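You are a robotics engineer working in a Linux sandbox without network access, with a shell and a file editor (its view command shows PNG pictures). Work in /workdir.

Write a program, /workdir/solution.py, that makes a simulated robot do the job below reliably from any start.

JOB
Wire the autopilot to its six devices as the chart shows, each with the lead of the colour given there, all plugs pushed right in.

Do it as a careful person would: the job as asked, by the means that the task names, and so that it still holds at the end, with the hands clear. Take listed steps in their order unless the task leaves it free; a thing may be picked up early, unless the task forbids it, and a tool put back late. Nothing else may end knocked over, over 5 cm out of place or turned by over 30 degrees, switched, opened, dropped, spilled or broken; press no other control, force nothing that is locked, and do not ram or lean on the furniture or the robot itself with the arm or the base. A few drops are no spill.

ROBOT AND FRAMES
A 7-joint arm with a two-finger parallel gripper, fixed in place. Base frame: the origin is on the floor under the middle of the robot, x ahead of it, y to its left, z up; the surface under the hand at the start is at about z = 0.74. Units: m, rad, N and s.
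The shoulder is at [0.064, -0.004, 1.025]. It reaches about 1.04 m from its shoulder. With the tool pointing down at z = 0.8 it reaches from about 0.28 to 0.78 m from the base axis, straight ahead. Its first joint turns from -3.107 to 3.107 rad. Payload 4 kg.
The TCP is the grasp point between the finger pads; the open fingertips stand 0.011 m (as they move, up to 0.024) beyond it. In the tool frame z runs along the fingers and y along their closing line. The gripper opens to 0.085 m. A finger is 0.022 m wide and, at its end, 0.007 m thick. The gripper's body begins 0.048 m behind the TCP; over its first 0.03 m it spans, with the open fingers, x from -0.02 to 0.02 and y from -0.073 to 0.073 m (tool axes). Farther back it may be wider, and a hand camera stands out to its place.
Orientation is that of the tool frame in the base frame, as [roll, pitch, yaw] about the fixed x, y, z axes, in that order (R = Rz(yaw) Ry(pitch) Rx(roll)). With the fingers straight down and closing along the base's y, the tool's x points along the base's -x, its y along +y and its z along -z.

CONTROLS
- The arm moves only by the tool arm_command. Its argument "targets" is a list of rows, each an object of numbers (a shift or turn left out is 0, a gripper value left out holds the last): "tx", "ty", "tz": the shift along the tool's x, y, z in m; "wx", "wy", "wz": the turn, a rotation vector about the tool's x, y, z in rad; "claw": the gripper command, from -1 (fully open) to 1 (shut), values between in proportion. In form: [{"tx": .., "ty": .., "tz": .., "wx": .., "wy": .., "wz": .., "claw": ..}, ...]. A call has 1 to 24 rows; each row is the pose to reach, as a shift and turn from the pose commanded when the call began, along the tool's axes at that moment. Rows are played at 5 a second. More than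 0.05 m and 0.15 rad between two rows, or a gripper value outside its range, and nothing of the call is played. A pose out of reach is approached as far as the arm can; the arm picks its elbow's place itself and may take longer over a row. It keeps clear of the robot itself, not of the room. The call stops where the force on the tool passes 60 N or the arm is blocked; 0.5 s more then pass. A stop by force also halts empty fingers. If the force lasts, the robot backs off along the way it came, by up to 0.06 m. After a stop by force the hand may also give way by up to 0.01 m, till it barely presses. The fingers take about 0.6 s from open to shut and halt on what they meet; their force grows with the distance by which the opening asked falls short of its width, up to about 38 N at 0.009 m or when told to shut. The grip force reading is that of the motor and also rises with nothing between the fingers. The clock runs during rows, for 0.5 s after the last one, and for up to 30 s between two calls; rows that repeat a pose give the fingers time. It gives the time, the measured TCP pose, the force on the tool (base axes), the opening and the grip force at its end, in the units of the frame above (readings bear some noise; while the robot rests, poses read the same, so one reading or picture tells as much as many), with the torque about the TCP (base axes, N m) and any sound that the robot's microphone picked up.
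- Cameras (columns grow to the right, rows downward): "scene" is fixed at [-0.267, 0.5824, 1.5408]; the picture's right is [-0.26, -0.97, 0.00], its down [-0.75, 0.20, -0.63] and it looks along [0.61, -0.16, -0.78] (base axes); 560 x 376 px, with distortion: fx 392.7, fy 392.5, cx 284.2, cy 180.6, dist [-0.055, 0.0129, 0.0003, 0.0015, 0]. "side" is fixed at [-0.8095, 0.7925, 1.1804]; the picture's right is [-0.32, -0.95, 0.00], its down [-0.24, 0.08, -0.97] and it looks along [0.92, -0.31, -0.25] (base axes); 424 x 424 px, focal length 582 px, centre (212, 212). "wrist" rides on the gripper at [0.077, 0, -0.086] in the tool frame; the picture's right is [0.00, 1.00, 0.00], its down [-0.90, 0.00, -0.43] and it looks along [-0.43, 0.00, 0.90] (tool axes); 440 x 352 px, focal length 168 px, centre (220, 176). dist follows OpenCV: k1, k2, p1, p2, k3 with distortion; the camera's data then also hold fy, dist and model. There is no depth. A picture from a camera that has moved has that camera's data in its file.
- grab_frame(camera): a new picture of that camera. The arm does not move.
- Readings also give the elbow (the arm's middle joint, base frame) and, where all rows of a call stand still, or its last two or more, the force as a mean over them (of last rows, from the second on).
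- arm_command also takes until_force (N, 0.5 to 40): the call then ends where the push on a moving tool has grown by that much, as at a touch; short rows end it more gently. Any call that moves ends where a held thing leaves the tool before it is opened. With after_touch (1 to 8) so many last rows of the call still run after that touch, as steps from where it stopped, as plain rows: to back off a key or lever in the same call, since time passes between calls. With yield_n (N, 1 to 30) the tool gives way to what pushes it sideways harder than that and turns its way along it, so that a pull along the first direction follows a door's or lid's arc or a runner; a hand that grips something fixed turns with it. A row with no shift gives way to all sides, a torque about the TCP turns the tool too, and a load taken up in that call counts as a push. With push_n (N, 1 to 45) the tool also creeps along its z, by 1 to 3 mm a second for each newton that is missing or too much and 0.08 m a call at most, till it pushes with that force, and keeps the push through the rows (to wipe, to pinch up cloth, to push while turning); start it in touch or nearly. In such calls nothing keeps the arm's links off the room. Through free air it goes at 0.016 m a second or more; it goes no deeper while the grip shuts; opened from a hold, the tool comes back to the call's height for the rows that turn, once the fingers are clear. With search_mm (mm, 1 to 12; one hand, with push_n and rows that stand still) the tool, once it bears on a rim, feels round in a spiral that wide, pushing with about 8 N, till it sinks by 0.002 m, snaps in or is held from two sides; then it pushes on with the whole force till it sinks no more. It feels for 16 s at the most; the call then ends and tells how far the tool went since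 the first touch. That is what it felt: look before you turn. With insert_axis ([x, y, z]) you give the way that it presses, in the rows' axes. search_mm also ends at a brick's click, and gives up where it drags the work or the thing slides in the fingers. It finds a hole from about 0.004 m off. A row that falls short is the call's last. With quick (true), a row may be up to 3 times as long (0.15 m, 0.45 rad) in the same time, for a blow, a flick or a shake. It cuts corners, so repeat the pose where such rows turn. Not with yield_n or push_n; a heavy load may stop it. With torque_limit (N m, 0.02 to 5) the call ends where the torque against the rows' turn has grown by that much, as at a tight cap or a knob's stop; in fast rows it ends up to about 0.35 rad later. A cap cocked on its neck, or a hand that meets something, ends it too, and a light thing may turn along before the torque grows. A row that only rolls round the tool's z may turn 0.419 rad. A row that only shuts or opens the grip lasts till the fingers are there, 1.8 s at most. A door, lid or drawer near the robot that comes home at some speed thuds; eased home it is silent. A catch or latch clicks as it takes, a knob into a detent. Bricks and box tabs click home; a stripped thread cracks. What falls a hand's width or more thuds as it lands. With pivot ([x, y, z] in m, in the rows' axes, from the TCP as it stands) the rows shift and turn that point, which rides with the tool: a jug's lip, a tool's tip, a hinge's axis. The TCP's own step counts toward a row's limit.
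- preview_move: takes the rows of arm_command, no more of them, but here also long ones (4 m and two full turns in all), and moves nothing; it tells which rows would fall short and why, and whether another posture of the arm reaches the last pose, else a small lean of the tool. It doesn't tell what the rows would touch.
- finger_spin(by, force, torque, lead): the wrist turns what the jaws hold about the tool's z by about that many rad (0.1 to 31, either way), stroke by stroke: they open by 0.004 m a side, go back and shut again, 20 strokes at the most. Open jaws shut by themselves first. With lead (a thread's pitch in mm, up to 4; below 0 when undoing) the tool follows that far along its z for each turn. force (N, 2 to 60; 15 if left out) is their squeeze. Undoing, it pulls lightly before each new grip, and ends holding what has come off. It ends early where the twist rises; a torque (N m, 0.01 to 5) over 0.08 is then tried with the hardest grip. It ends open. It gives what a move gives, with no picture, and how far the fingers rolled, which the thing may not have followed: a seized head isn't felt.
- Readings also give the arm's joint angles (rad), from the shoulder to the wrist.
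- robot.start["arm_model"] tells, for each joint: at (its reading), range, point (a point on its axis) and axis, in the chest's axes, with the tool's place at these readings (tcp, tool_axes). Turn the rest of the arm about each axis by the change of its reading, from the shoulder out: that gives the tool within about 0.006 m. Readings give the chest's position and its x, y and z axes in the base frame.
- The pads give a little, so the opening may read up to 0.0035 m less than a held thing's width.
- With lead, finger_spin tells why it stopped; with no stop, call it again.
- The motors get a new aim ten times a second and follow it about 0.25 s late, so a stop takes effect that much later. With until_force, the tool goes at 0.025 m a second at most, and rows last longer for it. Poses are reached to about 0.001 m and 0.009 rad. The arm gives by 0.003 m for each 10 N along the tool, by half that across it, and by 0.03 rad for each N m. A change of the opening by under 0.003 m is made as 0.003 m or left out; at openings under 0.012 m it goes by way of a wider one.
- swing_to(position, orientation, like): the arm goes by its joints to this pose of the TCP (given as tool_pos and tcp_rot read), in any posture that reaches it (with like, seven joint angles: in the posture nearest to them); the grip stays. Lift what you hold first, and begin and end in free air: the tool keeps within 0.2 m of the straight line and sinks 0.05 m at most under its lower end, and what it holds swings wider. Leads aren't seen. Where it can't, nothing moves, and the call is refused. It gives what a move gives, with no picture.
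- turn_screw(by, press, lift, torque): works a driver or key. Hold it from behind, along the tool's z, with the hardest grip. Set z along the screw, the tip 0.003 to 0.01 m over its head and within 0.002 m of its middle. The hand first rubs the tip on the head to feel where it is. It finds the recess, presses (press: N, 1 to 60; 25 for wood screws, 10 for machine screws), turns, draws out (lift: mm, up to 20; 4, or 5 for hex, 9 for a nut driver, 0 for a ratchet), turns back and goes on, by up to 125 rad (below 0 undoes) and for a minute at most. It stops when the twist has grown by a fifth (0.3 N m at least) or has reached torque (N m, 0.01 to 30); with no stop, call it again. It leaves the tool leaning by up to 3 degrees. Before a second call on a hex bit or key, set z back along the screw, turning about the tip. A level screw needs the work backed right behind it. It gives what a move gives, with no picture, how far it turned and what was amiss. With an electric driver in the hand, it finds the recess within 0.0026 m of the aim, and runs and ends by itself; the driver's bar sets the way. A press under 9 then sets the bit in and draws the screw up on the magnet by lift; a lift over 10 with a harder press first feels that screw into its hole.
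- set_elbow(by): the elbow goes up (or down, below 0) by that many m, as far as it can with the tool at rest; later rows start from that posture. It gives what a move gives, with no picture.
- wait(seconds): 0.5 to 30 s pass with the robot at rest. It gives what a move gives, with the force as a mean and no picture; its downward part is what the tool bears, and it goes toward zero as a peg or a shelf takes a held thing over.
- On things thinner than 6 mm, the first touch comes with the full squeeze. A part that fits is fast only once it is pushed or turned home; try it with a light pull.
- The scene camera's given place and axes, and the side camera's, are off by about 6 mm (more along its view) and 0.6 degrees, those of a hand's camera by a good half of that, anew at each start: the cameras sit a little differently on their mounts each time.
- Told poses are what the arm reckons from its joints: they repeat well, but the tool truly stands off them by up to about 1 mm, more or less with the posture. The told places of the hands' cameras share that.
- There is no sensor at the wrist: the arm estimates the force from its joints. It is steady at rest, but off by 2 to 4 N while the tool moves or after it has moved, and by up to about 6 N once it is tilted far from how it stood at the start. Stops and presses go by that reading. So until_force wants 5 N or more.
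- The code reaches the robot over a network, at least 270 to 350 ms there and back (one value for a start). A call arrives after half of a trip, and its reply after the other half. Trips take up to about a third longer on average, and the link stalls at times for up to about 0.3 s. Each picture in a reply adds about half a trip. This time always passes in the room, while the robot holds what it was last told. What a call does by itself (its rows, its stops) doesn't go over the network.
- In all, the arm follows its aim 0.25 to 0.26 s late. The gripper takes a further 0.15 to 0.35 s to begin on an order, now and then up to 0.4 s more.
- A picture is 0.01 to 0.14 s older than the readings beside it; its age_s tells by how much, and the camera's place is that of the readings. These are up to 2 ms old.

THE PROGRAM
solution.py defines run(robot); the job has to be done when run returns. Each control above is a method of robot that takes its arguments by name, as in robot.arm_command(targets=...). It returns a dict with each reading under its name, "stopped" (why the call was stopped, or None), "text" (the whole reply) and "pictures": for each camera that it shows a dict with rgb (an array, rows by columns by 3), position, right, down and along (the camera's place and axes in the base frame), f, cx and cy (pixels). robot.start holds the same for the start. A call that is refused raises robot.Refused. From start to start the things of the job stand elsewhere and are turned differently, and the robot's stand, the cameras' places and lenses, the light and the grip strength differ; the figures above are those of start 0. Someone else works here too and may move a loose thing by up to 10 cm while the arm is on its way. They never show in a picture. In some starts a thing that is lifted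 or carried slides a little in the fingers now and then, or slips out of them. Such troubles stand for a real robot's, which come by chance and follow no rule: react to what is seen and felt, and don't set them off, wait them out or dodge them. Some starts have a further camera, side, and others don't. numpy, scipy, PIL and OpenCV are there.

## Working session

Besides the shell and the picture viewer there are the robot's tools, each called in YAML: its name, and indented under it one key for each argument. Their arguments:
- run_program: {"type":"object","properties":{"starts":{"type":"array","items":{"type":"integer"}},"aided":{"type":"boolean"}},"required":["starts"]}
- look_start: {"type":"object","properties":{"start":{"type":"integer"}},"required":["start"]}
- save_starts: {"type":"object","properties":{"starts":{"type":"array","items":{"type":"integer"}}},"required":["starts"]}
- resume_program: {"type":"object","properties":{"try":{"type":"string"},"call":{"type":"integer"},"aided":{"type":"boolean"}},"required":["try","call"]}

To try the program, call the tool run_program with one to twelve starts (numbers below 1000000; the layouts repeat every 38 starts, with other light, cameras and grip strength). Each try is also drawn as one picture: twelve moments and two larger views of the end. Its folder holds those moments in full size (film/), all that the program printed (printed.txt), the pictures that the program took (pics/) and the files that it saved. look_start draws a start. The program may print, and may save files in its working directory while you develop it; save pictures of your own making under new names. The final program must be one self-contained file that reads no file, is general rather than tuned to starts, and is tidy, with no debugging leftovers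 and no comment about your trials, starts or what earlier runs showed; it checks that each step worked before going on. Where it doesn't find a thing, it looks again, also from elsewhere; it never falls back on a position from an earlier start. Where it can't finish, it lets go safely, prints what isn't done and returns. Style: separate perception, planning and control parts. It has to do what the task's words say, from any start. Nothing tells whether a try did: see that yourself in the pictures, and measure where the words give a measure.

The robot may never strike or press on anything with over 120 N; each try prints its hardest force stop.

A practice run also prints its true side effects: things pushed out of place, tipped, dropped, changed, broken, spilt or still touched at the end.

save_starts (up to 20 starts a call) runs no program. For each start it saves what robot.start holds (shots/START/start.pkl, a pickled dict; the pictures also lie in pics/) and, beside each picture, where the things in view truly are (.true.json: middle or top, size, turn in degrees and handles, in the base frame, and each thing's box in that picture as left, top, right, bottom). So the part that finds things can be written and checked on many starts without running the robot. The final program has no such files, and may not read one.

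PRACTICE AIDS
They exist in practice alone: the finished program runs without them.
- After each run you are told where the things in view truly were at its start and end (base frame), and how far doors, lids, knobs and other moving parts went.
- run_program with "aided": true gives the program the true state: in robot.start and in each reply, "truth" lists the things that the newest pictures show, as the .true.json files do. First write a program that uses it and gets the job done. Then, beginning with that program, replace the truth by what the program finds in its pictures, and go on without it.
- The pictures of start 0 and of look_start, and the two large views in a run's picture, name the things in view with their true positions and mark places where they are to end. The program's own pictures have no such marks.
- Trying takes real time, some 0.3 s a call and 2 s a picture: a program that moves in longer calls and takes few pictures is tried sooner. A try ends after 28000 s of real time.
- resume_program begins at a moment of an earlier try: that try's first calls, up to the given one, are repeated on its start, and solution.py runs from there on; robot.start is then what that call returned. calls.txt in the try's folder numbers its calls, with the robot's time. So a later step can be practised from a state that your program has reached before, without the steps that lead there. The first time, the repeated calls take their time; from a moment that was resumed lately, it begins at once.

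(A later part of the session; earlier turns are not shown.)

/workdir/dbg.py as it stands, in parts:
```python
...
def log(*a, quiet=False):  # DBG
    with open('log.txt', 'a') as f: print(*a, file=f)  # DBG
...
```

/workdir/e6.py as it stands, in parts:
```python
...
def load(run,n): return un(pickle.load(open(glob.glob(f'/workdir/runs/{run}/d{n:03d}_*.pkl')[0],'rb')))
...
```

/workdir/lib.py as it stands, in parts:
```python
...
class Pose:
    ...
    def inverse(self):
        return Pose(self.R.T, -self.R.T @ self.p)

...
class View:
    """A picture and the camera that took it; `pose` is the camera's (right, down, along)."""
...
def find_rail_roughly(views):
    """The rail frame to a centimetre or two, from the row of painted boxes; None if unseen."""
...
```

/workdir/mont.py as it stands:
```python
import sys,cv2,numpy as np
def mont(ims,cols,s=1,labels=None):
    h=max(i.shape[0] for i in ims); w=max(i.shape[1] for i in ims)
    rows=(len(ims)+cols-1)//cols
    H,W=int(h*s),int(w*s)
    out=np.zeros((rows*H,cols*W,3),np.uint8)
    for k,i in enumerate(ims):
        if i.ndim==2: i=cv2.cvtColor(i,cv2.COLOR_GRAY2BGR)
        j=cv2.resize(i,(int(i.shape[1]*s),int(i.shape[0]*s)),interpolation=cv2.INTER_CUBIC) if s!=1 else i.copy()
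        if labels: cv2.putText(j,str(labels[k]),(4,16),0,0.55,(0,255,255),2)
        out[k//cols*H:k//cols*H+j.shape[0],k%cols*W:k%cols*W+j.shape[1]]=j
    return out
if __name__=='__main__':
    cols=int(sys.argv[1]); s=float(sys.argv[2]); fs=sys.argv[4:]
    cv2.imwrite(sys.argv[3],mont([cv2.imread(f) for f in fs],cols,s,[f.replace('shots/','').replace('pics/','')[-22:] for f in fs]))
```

```bash
cd /workdir && grep -v "^      \[d\|^   [a-z]* \[" runs/018_start5/log.txt | cut -c1-230; ls runs/018_start5/pics | grep scene.png | tr '\n' ' '
```

```text
swung [ 0.63  0.42  1.17  1.35  1.75 -0.58 -0.47] [ 0.61  0.41  1.13  1.35  1.76 -0.56 -0.47]
swung [ 0.81  0.51  1.4   1.34  2.55 -1.51  0.5 ] [ 0.8   0.5   1.37  1.34  2.57 -1.5   0.48]
rail [  569.53    -8.9    739.8     -0.      -0.   -1579.45] cam [-0.7  -0.48  4.74 -0.7  -5.67  0.88] 0.17114212139739493
== blue
inspect [-135.37 -107.27    6.5 ] h -0.42 p -0.0 sc 0.79 TRUE [ 1.2  1.1 -0.3] T0 y-0
grasp [ 0.  -4.5 -3.9] 0.1 0.028 0.0
  again [0.03 0.71 0.  ] -0.01 0.78
  gap 0.0168
   mid True t=71.4 hand [-140.16 -154.04  220.85] q [ 1.42  0.61  1.53  1.91  2.54 -1.18 -0.49] F [ 0.31 -0.6  -1.3 ] ['[-131. -146.  200.] T90 y-45', '[-169.  -82.    9.] T67 y-25']
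   top True t=74.5 hand [-141.24 -180.05  440.45] q [ 1.43  0.6   1.9   1.31  2.63 -1.94 -1.26] F [ 1.41 -1.49 -0.4 ] ['[-128. -181.  420.] T90 y-90', '[-216. -234.   68.] T11 y90']
   over True t=77.1 hand [-236.37 -199.87  441.05] q [ 1.53  0.62  1.78  1.2   2.58 -1.99 -1.55] F [ 2.41 -1.08 -1.1 ] ['[-223. -199.  420.] T90 y-90', '[-255. -197.   62.] T10 y80']
   over True t=77.1 hand [-236.37 -199.87  441.05] q [ 1.53  0.62  1.78  1.2   2.58 -1.99 -1.55] F [ 2.41 -1.08 -1.1 ] ['[-223. -199.  420.] T90 y-90', '[-265. -196.   62.] T7 y81']
   over True t=77.1 hand [-236.37 -199.87  441.05] q [ 1.53  0.62  1.78  1.2   2.58 -1.99 -1.55] F [ 2.41 -1.08 -1.1 ] ['[-223. -199.  420.] T90 y-90', '[-272. -196.   61.] T6 y81']
   over True t=77.1 hand [-236.37 -199.87  441.05] q [ 1.53  0.62  1.78  1.2   2.58 -1.99 -1.55] F [ 2.41 -1.08 -1.1 ] ['[-223. -199.  420.] T90 y-90', '[-277. -196.   61.] T5 y82']
   over True t=77.1 hand [-236.37 -199.87  441.05] q [ 1.53  0.62  1.78  1.2   2.58 -1.99 -1.55] F [ 2.41 -1.08 -1.1 ] ['[-223. -199.  420.] T90 y-90', '[-280. -195.   61.] T4 y82']
   lay 0.0 True t=81.2 hand [-236.17 -200.47  384.55] q [ 1.59  0.67  1.79  1.39  2.56 -1.84 -1.51] F [ 1.31 -1.59 -2.9 ] ['[-223. -200.  365.] T90 y-90', '[-289. -194.   17.] T6 y78']
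   lay 0.25 True t=83.6 hand [-162.27 -200.03  359.45] q [ 1.6   0.61  1.85  1.59  2.65 -1.69 -1.36] F [ 1.21 -1.59 -0.6 ] ['[-149. -200.  339.] T90 y-91', '[-282. -196.   16.] T20 y78']
   lay 0.5 True t=86.0 hand [ -98.96 -199.98  315.95] q [ 1.56  0.57  1.87  1.79  2.69 -1.51 -1.21] F [ 1.01 -0.69  0.  ] ['[ -86. -200.  295.] T90 y-91', '[-273. -198.   10.] T57 y78']
   lay 0.8 True t=88.5 hand [ -40.16 -200.17  244.85] q [ 1.4   0.54  1.75  2.    2.68 -1.24 -1.05] F [ 0.93 -2.99 -0.2 ] ['[ -27. -201.  224.] T90 y-90', '[-269. -199.    7.] T85 y78']
   lay 1.1 True t=91.1 hand [  -0.66 -200.53  161.85] q [ 1.11  0.58  1.5   2.18  2.54 -0.97 -0.85] F [ 0.82 -1.89 -0.4 ] ['[  13. -200.  141.] T90 y-90', '[-269. -199.    6.] T90 y78']
   pre True t=95.2 hand [ -84.88 -105.95  120.35] q [ 0.77  0.52  0.8   2.02  2.57 -0.71  0.36] F [ 0.61 -1.69 -1.5 ] ['[-84. -93. 100.] T90 y-1', '[-269. -198.    6.] T90 y71']
  carried True [ 0.41 -0.7   0.6 ] 0.0172
  before TRUE [ 1.4  1.8 -0.3] T0 y-1 [-0.06 -8.09  0.5 ]
   push 0.006 [-0.56  1.85  0.07] F [  1.6  -10.99   4.7 ] 
   push 0.011 [-0.48  4.96 -0.04] F [  2.71 -12.68   6.3 ] 
  ~ ['heard: snap'] False
   push 0.023 [-0.38  7.37 -0.66] F [  4.25 -29.36  12.1 ] heard: snap
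  relaxed
   twin t=119.0 hand [220.12 -95.31 188.8 ] q [ 0.01  0.53  0.83  1.71  2.61 -1.04  1.  ] F [ 0.41 -1.7  -1.  ] ['[-84.  -8.  36.] T90 y0', '[-270. -197.    6.] T90 y79']
== blue twin
inspect [-265.37 -198.72    7.84] h 1.41 p 0.11 sc 0.76 TRUE [ 1.   0.6 -1.6] T0 y-1
grasp [ 0.   -4.08 -2.73] 0.21 0.028 2.5
  again [ 0.25 -0.84  0.09] -0.01 0.77
  gap 0.0172
  carried True [ 0.92 -2.29  0.6 ] 0.0172
  before TRUE [ 0.9  1.  -1.9] T-6 y0 [ 0.35 -7.99  0.2 ]
   push 0.006 [-1.38 -3.09 -1.74] F [  2.43 -14.78   4.1 ] 
   push 0.011 [-1.39 -3.06 -1.76] F [  3.41 -24.37   6.2 ] 
   push 0.023 [-1.84 -2.91 -2.43] F [  4.14 -28.07   7.5 ] 
  stop stopped in row 2: the force on the tool changed by as much as was asked; the commanded pose now lies on the row's line, as far along as the tool got [ -0.54  -0.49 -10.26  -1.31  -3.     2.74] [ 0.8   0.7   0.38  1.89  2.56
   twin t=185.9 hand [220.01 -95.46 190.67] q [ 0.04  0.55  0.89  1.72  2.58 -1.05  1.02] F [ 0.61 -0.99 -2.  ] ['[-84.  -8.  36.] T90 y0', '[-271. -126.    6.] T90 y60']
== blue twin
inspect [-267.35 -128.9     6.97] h 1.05 p 0.04 sc 0.76 TRUE [ 0.9  0.  -0.8] T0 y0
grasp [ 0.   -4.38 -3.48] 0.14 0.028 0.0
  again [ 0.29 -0.43  0.02] 0.0 0.79
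  gap 0.0168
  carried True [ 0.91 -1.49 -0.9 ] 0.0168
  before TRUE [ 1.1  0.5 -0.9] T-2 y0 [ 0.12 -8.41  0.19]
   push 0.006 [-0.24 -0.36  0.71] F [  3.71 -13.07   5.3 ] 
   push 0.011 [-0.13  2.17  0.79] F [  3.65 -17.07   6.9 ] 
  ~ ['heard: snap'] False
   push 0.023 [-0.36  6.49 -0.57] F [  6.66 -29.54  10.7 ] heard: snap
  relaxed
   twin t=236.6 hand [220.   -95.3  189.52] q [ 0.06  0.56  0.91  1.72  2.56 -1.06  1.04] F [ 0.72 -1.99 -0.7 ] ['[-84.  -8.  36.] T90 y0', '[-279.  -10.   36.] T90 y0']
== red
inspect [ 176.91 -110.12    6.5 ] h -0.42 p -0.0 sc 0.82 
grasp [ 0.  -4.5 -3.9] 0.1 0.024 0.0
  again [-0.14  0.19  0.  ] 0.02 0.79
  gap 0.0132
   mid True t=277.9 hand [ 181.61 -154.37  220.9 ] q [-0.02  0.34  0.73  1.83  2.77 -1.08  1.67] F [-0.47 -2.9  -0.8 ] []
   top True t=281.1 hand [ 183.43 -180.26  440.7 ] q [-0.14  0.21  0.62  1.22  2.94 -1.81  2.27] F [-0.08 -2.3  -2.7 ] []
   over True t=283.0 hand [ 186.9  -199.33  440.1 ] q [-0.15  0.18  0.62  1.26  2.96 -1.8   2.3 ] F [ 1.71 -1.39 -1.1 ] []
   over True t=283.0 hand [ 186.9  -199.33  440.1 ] q [-0.15  0.18  0.62  1.26  2.96 -1.8   2.3 ] F [ 1.71 -1.39 -1.1 ] []
   over True t=283.0 hand [ 186.9  -199.33  440.1 ] q [-0.15  0.18  0.62  1.26  2.96 -1.8   2.3 ] F [ 1.71 -1.39 -1.1 ] []
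   over True t=283.0 hand [ 186.9  -199.33  440.1 ] q [-0.15  0.18  0.62  1.26  2.96 -1.8   2.3 ] F [ 1.71 -1.39 -1.1 ] []
   over True t=283.0 hand [ 186.9  -199.33  440.1 ] q [-0.15  0.18  0.62  1.26  2.96 -1.8   2.3 ] F [ 1.71 -1.39 -1.1 ] []
   lay 0.0 True t=287.2 hand [ 186.   -200.04  385.2 ] q [-0.14  0.17  0.61  1.45  2.97 -1.62  2.31] F [-0.4 -0.  -0.6] []
   lay 0.25 True t=289.6 hand [ 112.8  -199.97  359.7 ] q [ 0.01  0.07  0.52  1.63  3.02 -1.5   2.08] F [ 0.11 -1.   -0.9 ] []
   lay 0.5 True t=291.9 hand [  49.3  -200.12  315.2 ] q [ 0.12  0.03  0.41  1.8   3.03 -1.34  1.89] F [ 0.91 -0.79 -1.5 ] []
   lay 0.8 True t=294.4 hand [  -9.61 -199.43  244.5 ] q [ 0.21  0.08  0.33  2.    3.   -1.08  1.75] F [ 0.52 -2.3  -0.9 ] []
   lay 1.1 True t=297.0 hand [ -49.51 -199.97  161.8 ] q [ 0.32  0.22  0.34  2.16  2.9  -0.79  1.74] F [ 1.32 -1.89 -1.7 ] []
   pre True t=301.1 hand [  51.39 -106.5   120.3 ] q [ 0.35  0.49  0.7   2.04  2.6  -0.69  0.68] F [ 1.32 -2.49 -1.4 ] []
  carried True [ 0.21 -1.6  -0.6 ] 0.0127
  before  [ 0.22 -8.1  -0.27]
   push 0.006 [ 0.2   1.91 -0.82] F [-0.02 -8.9   2.  ] 
   push 0.011 [-0.11  3.47 -0.72] F [  0.14 -16.6    5.3 ] 
  ~ ['heard: snap'] False
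   push 0.023 [-0.    8.12 -1.06] F [  1.14 -28.29   9.4 ] heard: snap
  relaxed
   twin t=324.8 hand [-219.99  -94.52  189.41] q [ 0.99  0.49  0.71  1.73  2.8  -0.96 -0.17] F [ 0.02 -2.   -1.7 ] []
== red twin
inspect [ 217.96 -184.02    6.5 ] h -1.5 p -0.0 sc 0.76 
grasp [ 0.   -4.5  -2.81] 0.2 0.024 0.7
  again [-0.32 -0.81  0.  ] 0.01 0.8
  gap 0.0132
  carried True [ 1.5  -0.09 -1.9 ] 0.0132
  before  [-0.42 -7.11 -0.08]
   push 0.006 [0.06 4.06 0.23] F [ 0.55 -6.1  -0.6 ] 
   push 0.011 [-0.18  5.89  0.04] F [ -1.3  -11.01   1.3 ] 
  ~ ['heard: snap'] False
   push 0.023 [ 0.13 10.55 -0.2 ] F [ -2.79 -24.23   6.6 ] heard: snap
  relaxed
   twin t=377.7 hand [-220.02  -95.66  190.47] q [ 0.92  0.47  0.61  1.73  2.86 -0.94 -0.23] F [ 1.41 -1.39 -0.4 ] []
== green
inspect [299.36 -75.95   6.5 ] h 0.33 p 0.0 sc 0.81 TRUE [ 2.   0.1 -0.3] T0 y1
grasp [-0.  -4.5 -3.9] 0.1 0.028 0.8
  again [ 0.58 -0.59  0.  ] -0.01 0.83
  gap 0.0168
   mid True t=416.8 hand [ 294.15 -154.95  220.84] q [-0.09  0.48  0.92  1.7   2.69 -1.07  0.35] F [ 1.21 -1.09 -0.9 ] ['[244. -81.  10.] T77 y75', '[ 304. -146.  200.] T90 y-45']
   top True t=420.0 hand [ 292.26 -179.77  440.94] q [ 0.02  0.42  1.23  1.13  2.79 -1.75 -0.5 ] F [ 0.71 -1.69 -2.  ] ['[ 226. -229.   69.] T10 y91', '[ 306. -180.  420.] T90 y-90']
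   over True t=422.3 hand [ 233.2  -219.68  440.24] q [ 0.43  0.21  1.36  1.35  3.   -1.66 -0.68] F [ 0.91 -0.59 -1.9 ] ['[ 202. -207.   64.] T7 y82', '[ 247. -219.  419.] T90 y-90']
   over True t=422.3 hand [ 233.2  -219.68  440.24] q [ 0.43  0.21  1.36  1.35  3.   -1.66 -0.68] F [ 0.91 -0.59 -1.9 ] ['[ 196. -209.   63.] T6 y83', '[ 247. -219.  419.] T90 y-90']
   over True t=422.3 hand [ 233.2  -219.68  440.24] q [ 0.43  0.21  1.36  1.35  3.   -1.66 -0.68] F [ 0.91 -0.59 -1.9 ] ['[ 191. -211.   63.] T5 y83', '[ 247. -219.  419.] T90 y-90']
   over True t=422.3 hand [ 233.2  -219.68  440.24] q [ 0.43  0.21  1.36  1.35  3.   -1.66 -0.68] F [ 0.91 -0.59 -1.9 ] ['[ 188. -212.   63.] T4 y84', '[ 247. -219.  419.] T90 y-90']
   over True t=422.3 hand [ 233.2  -219.68  440.24] q [ 0.43  0.21  1.36  1.35  3.   -1.66 -0.68] F [ 0.91 -0.59 -1.9 ] ['[ 186. -213.   63.] T4 y84', '[ 247. -219.  419.] T90 y-90']
   lay 0.0 True t=426.5 hand [ 233.5  -219.38  385.34] q [ 0.45  0.2   1.35  1.53  3.   -1.49 -0.68] F [ 1.21 -0.99 -1.2 ] ['[ 178. -216.   17.] T4 y80', '[ 247. -219.  365.] T90 y-90']
   lay 0.25 True t=428.8 hand [ 158.9  -219.53  360.24] q [ 0.98  0.3   1.84  1.71  2.91 -1.45 -0.7 ] F [ 1.41 -1.69 -1.5 ] ['[ 169. -216.   15.] T36 y80', '[ 173. -220.  339.] T90 y-90']
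   lay 0.5 True t=431.1 hand [  96.2  -219.67  315.14] q [ 1.14  0.47  1.96  1.88  2.77 -1.39 -0.67] F [ 0.71 -0.69 -2.5 ] ['[ 164. -215.   10.] T58 y83', '[ 110. -220.  294.] T90 y-90']
   lay 0.8 True t=433.7 hand [  36.79 -219.08  244.94] q [ 1.22  0.58  1.89  2.07  2.64 -1.25 -0.72] F [ 1.92 -2.18 -1.6 ] ['[ 157. -223.   11.] T87 y80', '[  50. -219.  224.] T90 y-90']
   lay 1.1 True t=436.2 hand [  -2.51 -219.62  161.64] q [ 1.19  0.69  1.68  2.23  2.44 -1.06 -0.7 ] F [ 0.91 -0.89 -1.3 ] ['[ 154. -226.    8.] T90 y34', '[  11. -219.  141.] T90 y-90']
   pre True t=440.4 hand [ -50.49 -105.63  120.84] q [ 0.77  0.55  0.93  2.04  2.46 -0.76  0.56] F [-0.19 -0.9  -1.  ] ['[ 146. -220.    8.] T90 y-88', '[-49. -93. 100.] T90 y-1']
  carried True [ 3.01 -1.17 -1.4 ] 0.0168
  before TRUE [0.6 1.7 0.2] T0 y-1 [ 0.8  -7.67  0.03]
   push 0.006 [0.42 1.32 0.15] F [  1.39 -10.29   2.7 ] 
   push 0.011 [ 0.39  3.07 -0.05] F [  0.64 -15.8    4.4 ] 
  ~ ['heard: snap'] False
   push 0.023 [ 0.09  7.77 -0.34] F [  1.86 -29.79   8.4 ] heard: snap
  relaxed
   twin t=464.1 hand [220.14 -94.91 190.01] q [ 0.08  0.57  0.95  1.72  2.53 -1.08  1.07] F [ 1.23 -2.99  0.3 ] ['[ 149. -203.    6.] T90 y83', '[-50.  -8.  36.] T89 y0']
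== green twin
inspect [ 142.66 -203.79    6.5 ] h -1.68 p -0.0 sc 0.77 TRUE [-1.2  1.6 -0.3] T0 y180
grasp [ 0.   -4.5  -2.81] 0.2 0.028 0.7
  again [-0.76 -2.02  0.  ] 0.0 0.79
  gap 0.0172
  carried True [ 0.8   0.11 -1.2 ] 0.0172
  before TRUE [1.2 0.2 0.1] T0 y179 [ 0.07 -7.46  0.12]
   push 0.006 [0.44 2.79 0.2 ] F [-0.03 -8.    1.7 ] 
   push 0.011 [0.15 3.78 0.25] F [ -1.56 -16.01   5.1 ] 
  ~ ['heard: snap'] False
   push 0.023 [-0.07 10.21 -0.02] F [ -1.67 -26.32   9.3 ] heard: snap
  relaxed
   twin t=516.2 hand [-220.15  -94.53  189.23] q [ 1.17  0.59  1.03  1.74  2.59 -1.03  0.02] F [ 1.31 -1.29 -1.5 ] ['[151.  -6.  36.] T89 y-180', '[-50.  -8.  36.] T90 y1']
== yellow
inspect [ 70.1  -92.29   6.5 ] h -0.19 p 0.0 sc 0.76 TRUE [ 1.9  0.3 -0.3] T0 y1
grasp [-0.  -4.5 -3.9] 0.1 0.028 0.0
  again [-0.13  0.08  0.  ] 0.03 0.68
  gap 0.0168
  under
  stop stopped in row 4: the force on the tool changed by as much as was asked; the commanded pose now lies on the row's line, as far along as the tool got [-11.17  -5.94  85.52  66.58 -14.06 602.68] [ 0.44  0.44  0.9   2.11  2.53
   mid False t=553.7 hand [  65.15 -136.64  136.31] q [ 0.44  0.44  0.9   2.11  2.53 -0.74  1.02] F [-1.13  3.29 -3.9 ] ['[  64. -125.  116.] T91 y10', '[ 33. -81.   6.] T90 y-5']
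  stop stopped in row 4: the force on the tool passed its limit at 84 N (the readings are from after the stop); the commanded pose is now the measured one [   9.17  -56.41  265.39  180.53  -28.2  1117.84] [ 0.45  0.34  0.87  2.06 
   top False t=556.7 hand [  59.44 -123.59  175.31] q [ 0.45  0.34  0.87  2.06  2.65 -0.78  1.15] F [ 0.04  7.3  -8.3 ] ['[  57. -113.  156.] T93 y25', '[ 37. -79.   7.] T85 y11']
   over True t=561.2 hand [ -11.43 -219.91  442.91] q [ 0.44 -0.07  0.5   1.48  3.06 -1.73  1.61] F [ 1.3  -0.49 -1.6 ] ['[ -22. -221.  423.] T91 y89', '[  26. -141.   70.] T18 y-105']
   over True t=561.2 hand [ -11.43 -219.91  442.91] q [ 0.44 -0.07  0.5   1.48  3.06 -1.73  1.61] F [ 1.3  -0.49 -1.6 ] ['[ -22. -221.  423.] T91 y89', '[  33. -167.   65.] T12 y-105']
   over True t=561.2 hand [ -11.43 -219.91  442.91] q [ 0.44 -0.07  0.5   1.48  3.06 -1.73  1.61] F [ 1.3  -0.49 -1.6 ] ['[ -22. -221.  423.] T91 y89', '[  37. -184.   63.] T9 y-106']
   over True t=561.2 hand [ -11.43 -219.91  442.91] q [ 0.44 -0.07  0.5   1.48  3.06 -1.73  1.61] F [ 1.3  -0.49 -1.6 ] ['[ -22. -221.  423.] T91 y89', '[  39. -196.   62.] T6 y-106']
   over True t=561.2 hand [ -11.43 -219.91  442.91] q [ 0.44 -0.07  0.5   1.48  3.06 -1.73  1.61] F [ 1.3  -0.49 -1.6 ] ['[ -22. -221.  423.] T91 y89', '[  41. -205.   61.] T5 y-107']
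   lay 0.0 True t=565.4 hand [ -12.42 -220.92  387.01] q [ 0.28 -0.07  0.35  1.67  3.06 -1.55  1.63] F [ 2.51 -0.68 -1.3 ] ['[ -23. -221.  367.] T90 y89', '[  44. -230.   17.] T5 y-108']
   lay 0.25 True t=567.7 hand [ -86.73 -220.66  360.61] q [ 0.38 -0.05  0.21  1.74  3.05 -1.44  1.4 ] F [ 2.31 -1.48 -1.1 ] ['[ -97. -221.  340.] T90 y89', '[  37. -228.   16.] T20 y-108']
   lay 0.5 True t=570.1 hand [-149.83 -220.31  316.21] q [ 0.46  0.02  0.1   1.82  3.04 -1.28  1.23] F [ 1.51 -0.79 -0.3 ] ['[-160. -221.  296.] T90 y89', '[  28. -227.   10.] T58 y-104']
   lay 0.8 True t=572.6 hand [-209.34 -220.42  245.21] q [ 0.55  0.14  0.03  1.92  3.03 -1.03  1.09] F [ 1.61 -0.79 -1.3 ] ['[-219. -220.  225.] T90 y89', '[  24. -226.    7.] T86 y-104']
   lay 1.1 True t=575.1 hand [-249.13 -220.67  162.11] q [ 0.62  0.31 -0.01  2.01  3.02 -0.76  1.02] F [ 1.71 -1.19  0.7 ] ['[-259. -221.  142.] T90 y89', '[  24. -224.    8.] T90 y-103']
   pre True t=579.3 hand [-215.01 -107.27  120.71] q [ 0.96  0.57  0.66  1.87  2.7  -0.76 -0.08] F [ 1.02 -2.39 -0.6 ] ['[-214.  -96.  100.] T90 y0', '[  24. -227.    7.] T88 y-102']
  carried True [ 1.    0.11 -0.9 ] 0.0168
  before TRUE [ 0.6  0.1 -0.1] T0 y0 [ 0.74 -8.47  0.31]
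   push 0.006 [-0.14  0.6   0.3 ] F [  1.49 -10.59   2.7 ] 
   push 0.011 [0.03 2.51 0.49] F [  2.94 -16.28   5.  ] 
  ~ ['heard: snap'] False
   push 0.023 [-0.06  7.12  0.  ] F [  4.75 -28.66  11.7 ] heard: snap
  relaxed
! unseated port B 0.0030933315643952007
   twin t=602.7 hand [219.8  -94.53 190.51] q [-0.04  0.5   0.73  1.71  2.67 -1.01  0.94] F [ 0.92 -1.89 -0.4 ] ['[-214.   -9.   36.] T89 y0', '[  17. -254.    7.] T88 y-123']
== yellow twin
  lag [-11.29 -12.88   0.64   1.78   4.     1.93] [ 0.01  0.2   0.12  2.53  3.04 -0.32  0.18]
  stop None [-11.19 -12.88   0.63   1.78   4.     1.93] [ 0.01  0.2   0.12  2.53  3.04 -0.32  0.18]
inspect [  12.32 -252.81    6.5 ] h -2.16 p -0.0 sc 0.8 TRUE [-1.5  0.5  0.7] T-2 y1
grasp [ 0.  -4.5 -3.9] 0.1 0.028 0.0
  again [-0.68 -0.68  0.  ] -0.0 0.77
  gap 0.0172
  under
  carried True [ 2.01 -1.48 -0.1 ] 0.0172
  before TRUE [1.2 0.8 0.7] T-1 y-1 [-0.82 -8.49  0.52]
   push 0.006 [-0.38  1.77  0.62] F [-0.12 -8.9   3.5 ] 
   push 0.011 [-0.3   4.    0.43] F [  1.13 -14.99   7.6 ] 
  ~ ['heard: snap'] False
   push 0.023 [-0.35  8.27 -0.32] F [  1.73 -26.89  10.1 ] heard: snap
  relaxed
   twin t=661.1 hand [220.57 -94.4  189.92] q [-0.08  0.5   0.68  1.71  2.7  -1.    0.92] F [ 0.11 -1.1  -0.4 ] ['[-214.   -9.   36.] T90 y0', '[-16.  -8.  36.] T88 y0']
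000_scene.png 048_scene.png 050_scene.png 052_scene.png 053_scene.png 054_scene.png 055_scene.png 056_scene.png 058_scene.png 060_scene.png 062_scene.png 064_scene.png 066_scene.png 068_scene.png 086_scene.png 123_scene.png 153_scene.png 175_scene.png 177_scene.png 179_scene.png 180_scene.png 181_scene.png 182_scene.png 183_scene.png 185_scene.png 187_scene.png 189_scene.png 191_scene.png 193_scene.png 195_scene.png 211_scene.png 240_scene.png 261_scene.png 263_scene.png 265_scene.png 266_scene.png 267_scene.png 268_scene.png 269_scene.png 271_scene.png 273_scene.png 275_scene.png 277_scene.png 279_scene.png 281_scene.png 297_scene.png 325_scene.png 347_scene.png 349_scene.png 351_scene.png 352_scene.png 353_scene.png 354_scene.png 355_scene.png 357_scene.png 359_scene.png 361_scene.png 363_scene.png 365_scene.png 367_scene.png 382_scene.png 412_scene.png 
```

```bash
cd /workdir && python3 - <<'E'
import cv2
from mont import mont
ns=[325,347,349,351,359,367]
ims=[cv2.resize(cv2.imread(f'runs/018_start5/pics/{n:03d}_scene.png')[40:300,130:400],None,fx=1.6,fy=1.6,interpolation=cv2.INTER_CUBIC) for n in ns]
cv2.imwrite('v/a.png',mont(ims,3,1,[str(n) for n in ns]))
E
grep -n "pop\|heard" runs/018_start5/log.txt | grep -v snap; sed -n '330,352p' runs/018_start5/calls.txt | cut -c1-200
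```

```text
330 572.9 s grab_frame
331 575.1 s arm_command
332 575.5 s grab_frame
333 579.3 s arm_command
334 579.6 s grab_frame
335 585.4 s arm_command
336 585.7 s grab_frame
337 587.7 s arm_command
338 589.1 s arm_command
339 591.0 s arm_command
340 592.2 s arm_command
341 594.1 s arm_command
342 595.5 s arm_command
343 597.2 s arm_command
344 597.5 s grab_frame
345 599.9 s arm_command
346 600.3 s grab_frame
347 602.7 s arm_command
348 603.0 s grab_frame
349 605.2 s grab_frame
350 607.4 s arm_command
351 607.7 s grab_frame
352 610.8 s arm_command
```

View /workdir/v/a.png

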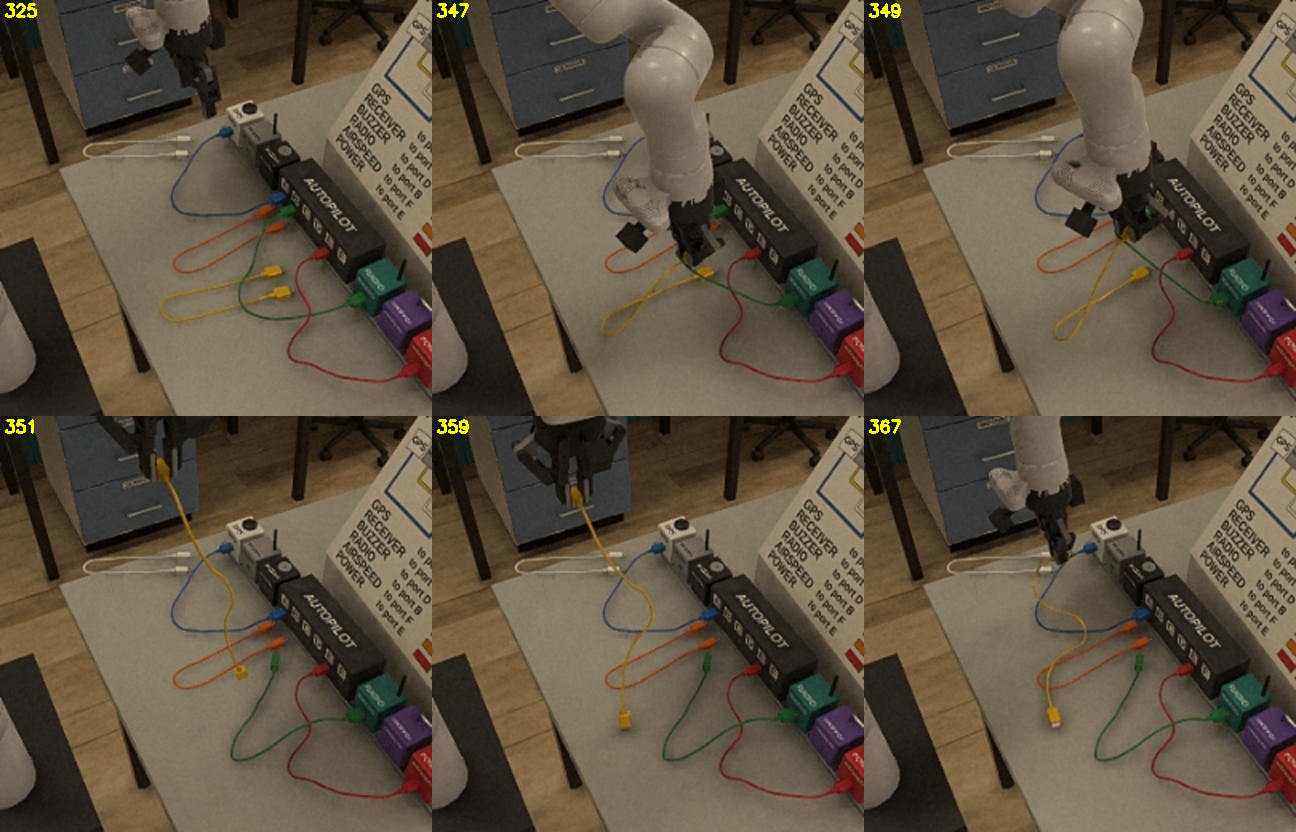

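```bash
cd /workdir && cat data.py; python3 - <<'E'
import pickle,numpy as np
from lib import *
np.set_printoptions(precision=3,suppress=True,linewidth=200)
out=[]
for s in range(38):
    st=pickle.load(open(f'shots/{s}/start.pkl','rb'))
    rail=find_rail_roughly([View(p) for p in st['pictures'].values()])
    sh=rail.inverse()@np.add(st['chest position'],st['arm_model']['point'][1])
    out.append(sh)
out=np.array(out); print(out.min(0),out.max(0)); print(np.round(out[:,:2]*100).astype(int).tolist())
print(st['arm_model'])
E
```

```text
from lib import *
import pickle
np.set_printoptions(precision=2,suppress=True,linewidth=170)
CAL=pickle.load(open('cal.pkl','rb'))
def get(path):
    D=pickle.load(open(path+'/log.pkl','rb')); a,b,c,d=CAL[path]; rail,off=Pose(a,b),Pose(c,d); V=[]
    for L in D['log']:
        v=View(L['pictures']['wrist']); V.append(v.moved_to(rail.inverse()@v.pose@off))
    s=int(path.split('start')[1]); T={}
    import json,glob
    for f in glob.glob(f'shots/{s}/pics/*.true.json'):
        J=json.load(open(f)); J=J if isinstance(J,list) else J.get('things',J)
        for t in J:
            if 'plug' in t['name']:
                p=rail.inverse()@np.array(t['centre']); T[tuple(t['centre'])]=(t['name'].split()[0],p,wrapped(np.radians(t['yaw'])-rail.vector()[5]))
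    return V,list(T.values())
[-0.133 -0.68   0.285] [ 0.189 -0.492  0.285]
[[13, -58], [2, -62], [3, -57], [-13, -61], [15, -61], [-2, -50], [6, -62], [15, -50], [13, -63], [13, -55], [19, -62], [18, -57], [13, -51], [-5, -49], [6, -57], [3, -58], [-3, -58], [-10, -66], [-8, -61], [12, -57], [3, -63], [10, -56], [8, -68], [9, -65], [18, -55], [3, -62], [-11, -62], [8, -68], [17, -62], [18, -57], [3, -57], [13, -51], [-1, -51], [13, -61], [14, -57], [-2, -52], [-9, -52], [6, -57]]
{'at': [1.00566, 0.29182, -0.04643, 1.51337, 0.01274, 1.3364, 2.08794], 'range': [[-3.05433, 3.05433], [-2.19911, 2.19911], [-3.05433, 3.05433], [0.03491, 2.53073], [-3.05433, 3.05433], [-2.04204, 2.04204], [-3.05433, 3.05433]], 'point': [[0.06, 0.0, -0.1284], [0.0645, -0.0029, 0.0], [0.1023, 0.0448, 0.2015], [0.1292, 0.0991, 0.4031], [0.224, 0.2785, 0.3548], [0.2748, 0.3681, 0.3302], [0.2746, 0.3683, 0.1628]], 'axis': [[0.0, 0.0, 1.0], [-0.8445, 0.5356, 0.0], [-0.1541, -0.243, -0.9577], [-0.8674, 0.4974, 0.0134], [-0.4812, -0.8454, 0.2319], [-0.869, 0.4949, 0.0009], [0.0006, -0.0008, 1.0]], 'slides': [False, False, False, False, False, False, False], 'tcp': [0.2745, 0.3685, 0.0207], 'tool_axes': [[-1.0, 0.0006, 0.0006], [0.0006, 1.0, 0.0008], [-0.0006, 0.0008, -1.0]]}
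```

```bash
cd /workdir && python3 - <<'E'
import re,glob,numpy as np
rows=[];F=[]
for f in sorted(glob.glob('runs/01[568]_*/log.txt')):
    for l in open(f):
        n=[float(x) for x in re.findall(r'-?\d+\.?\d*(?:e-?\d+)?',l)]
        if l.startswith('inspect') and 'TRUE' in l and len(n)==11 and n[5]>0:
            rows.append(n)
        if l.startswith('  carried True'): F.append(n[:3])
R=np.array(rows); F=np.array(F)
print(len(R),'free force norm pct',np.percentile(np.linalg.norm(F,axis=1),[50,90,99,100]))
ok=np.abs(R[:,6:8]).max(1)<8
R=R[ok]
odd=(np.abs(R[:,4])>0.03)|(np.abs(R[:,9])>2)|(R[:,2]>7.5)
print('flat & read flat',(~odd).sum())
for r in sorted(R[odd].tolist(),key=lambda r:r[4]): print(f'h{r[3]:.1f} z{r[2]:.0f} p{r[4]*57.3:.0f} T{r[9]:.0f} dz{r[8]:.0f} y{r[10]:.0f}',end=' | ')
E
```

```text
151 free force norm pct [2.19109562 3.44651298 4.55799093 5.04702883]
flat & read flat 103
h1.4 z12 p-28 T-29 dz-1 y-2 | h1.4 z11 p-27 T-27 dz-2 y2 | h1.5 z11 p-26 T-28 dz-1 y-0 | h1.6 z11 p-26 T-28 dz-2 y-1 | h0.5 z11 p-25 T-24 dz-2 y-1 | h1.6 z11 p-24 T-27 dz-2 y-1 | h1.7 z11 p-22 T-27 dz-1 y-3 | h1.6 z10 p-17 T-29 dz1 y-4 | h-1.1 z9 p-14 T-14 dz-2 y-0 | h-0.9 z9 p-14 T-14 dz-1 y0 | h-1.9 z9 p-13 T-11 dz-1 y-1 | h-1.0 z9 p-13 T-13 dz-1 y1 | h1.4 z9 p-13 T-29 dz1 y-12 | h-0.7 z8 p-9 T-4 dz-0 y0 | h0.9 z11 p-9 T0 dz-3 y3 | h-1.1 z8 p-9 T-10 dz0 y-0 | h2.7 z8 p-9 T-5 dz4 y-180 | h1.1 z8 p-9 T-8 dz-2 y-0 | h1.0 z8 p-8 T-3 dz-1 y1 | h-1.2 z8 p-7 T-7 dz-1 y0 | h-1.1 z8 p-7 T-8 dz-0 y-0 | h1.1 z12 p-5 T-9 dz-2 y-1 | h-1.9 z12 p-5 T-10 dz-1 y-1 | h1.1 z7 p-3 T-2 dz0 y-1 | h1.3 z7 p-3 T-4 dz0 y1 | h1.3 z7 p-3 T0 dz-1 y-20 | h-1.3 z11 p-3 T-11 dz-2 y2 | h0.2 z7 p-1 T-4 dz1 y1 | h1.0 z7 p-1 T-4 dz0 y-2 | h-0.6 z7 p-1 T-4 dz1 y1 | h-0.2 z6 p-0 T-4 dz-0 y0 | h-0.5 z6 p-0 T-3 dz1 y90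 | h-1.0 z6 p-0 T-3 dz1 y1 | h-1.2 z6 p0 T-4 dz1 y2 | h0.8 z11 p-0 T0 dz-1 y-0 | h0.9 z11 p-0 T0 dz-1 y-0 | h-1.4 z13 p-0 T-10 dz-2 y-83 | h-1.5 z13 p-0 T-10 dz-2 y-84 | h0.3 z7 p2 T0 dz-0 y0 | h1.1 z7 p2 T0 dz-1 y0 | h-0.6 z8 p6 T0 dz-1 y-1 | h1.4 z8 p6 T0 dz-2 y-1 | h1.2 z8 p9 T0 dz-1 y-1 | 
```

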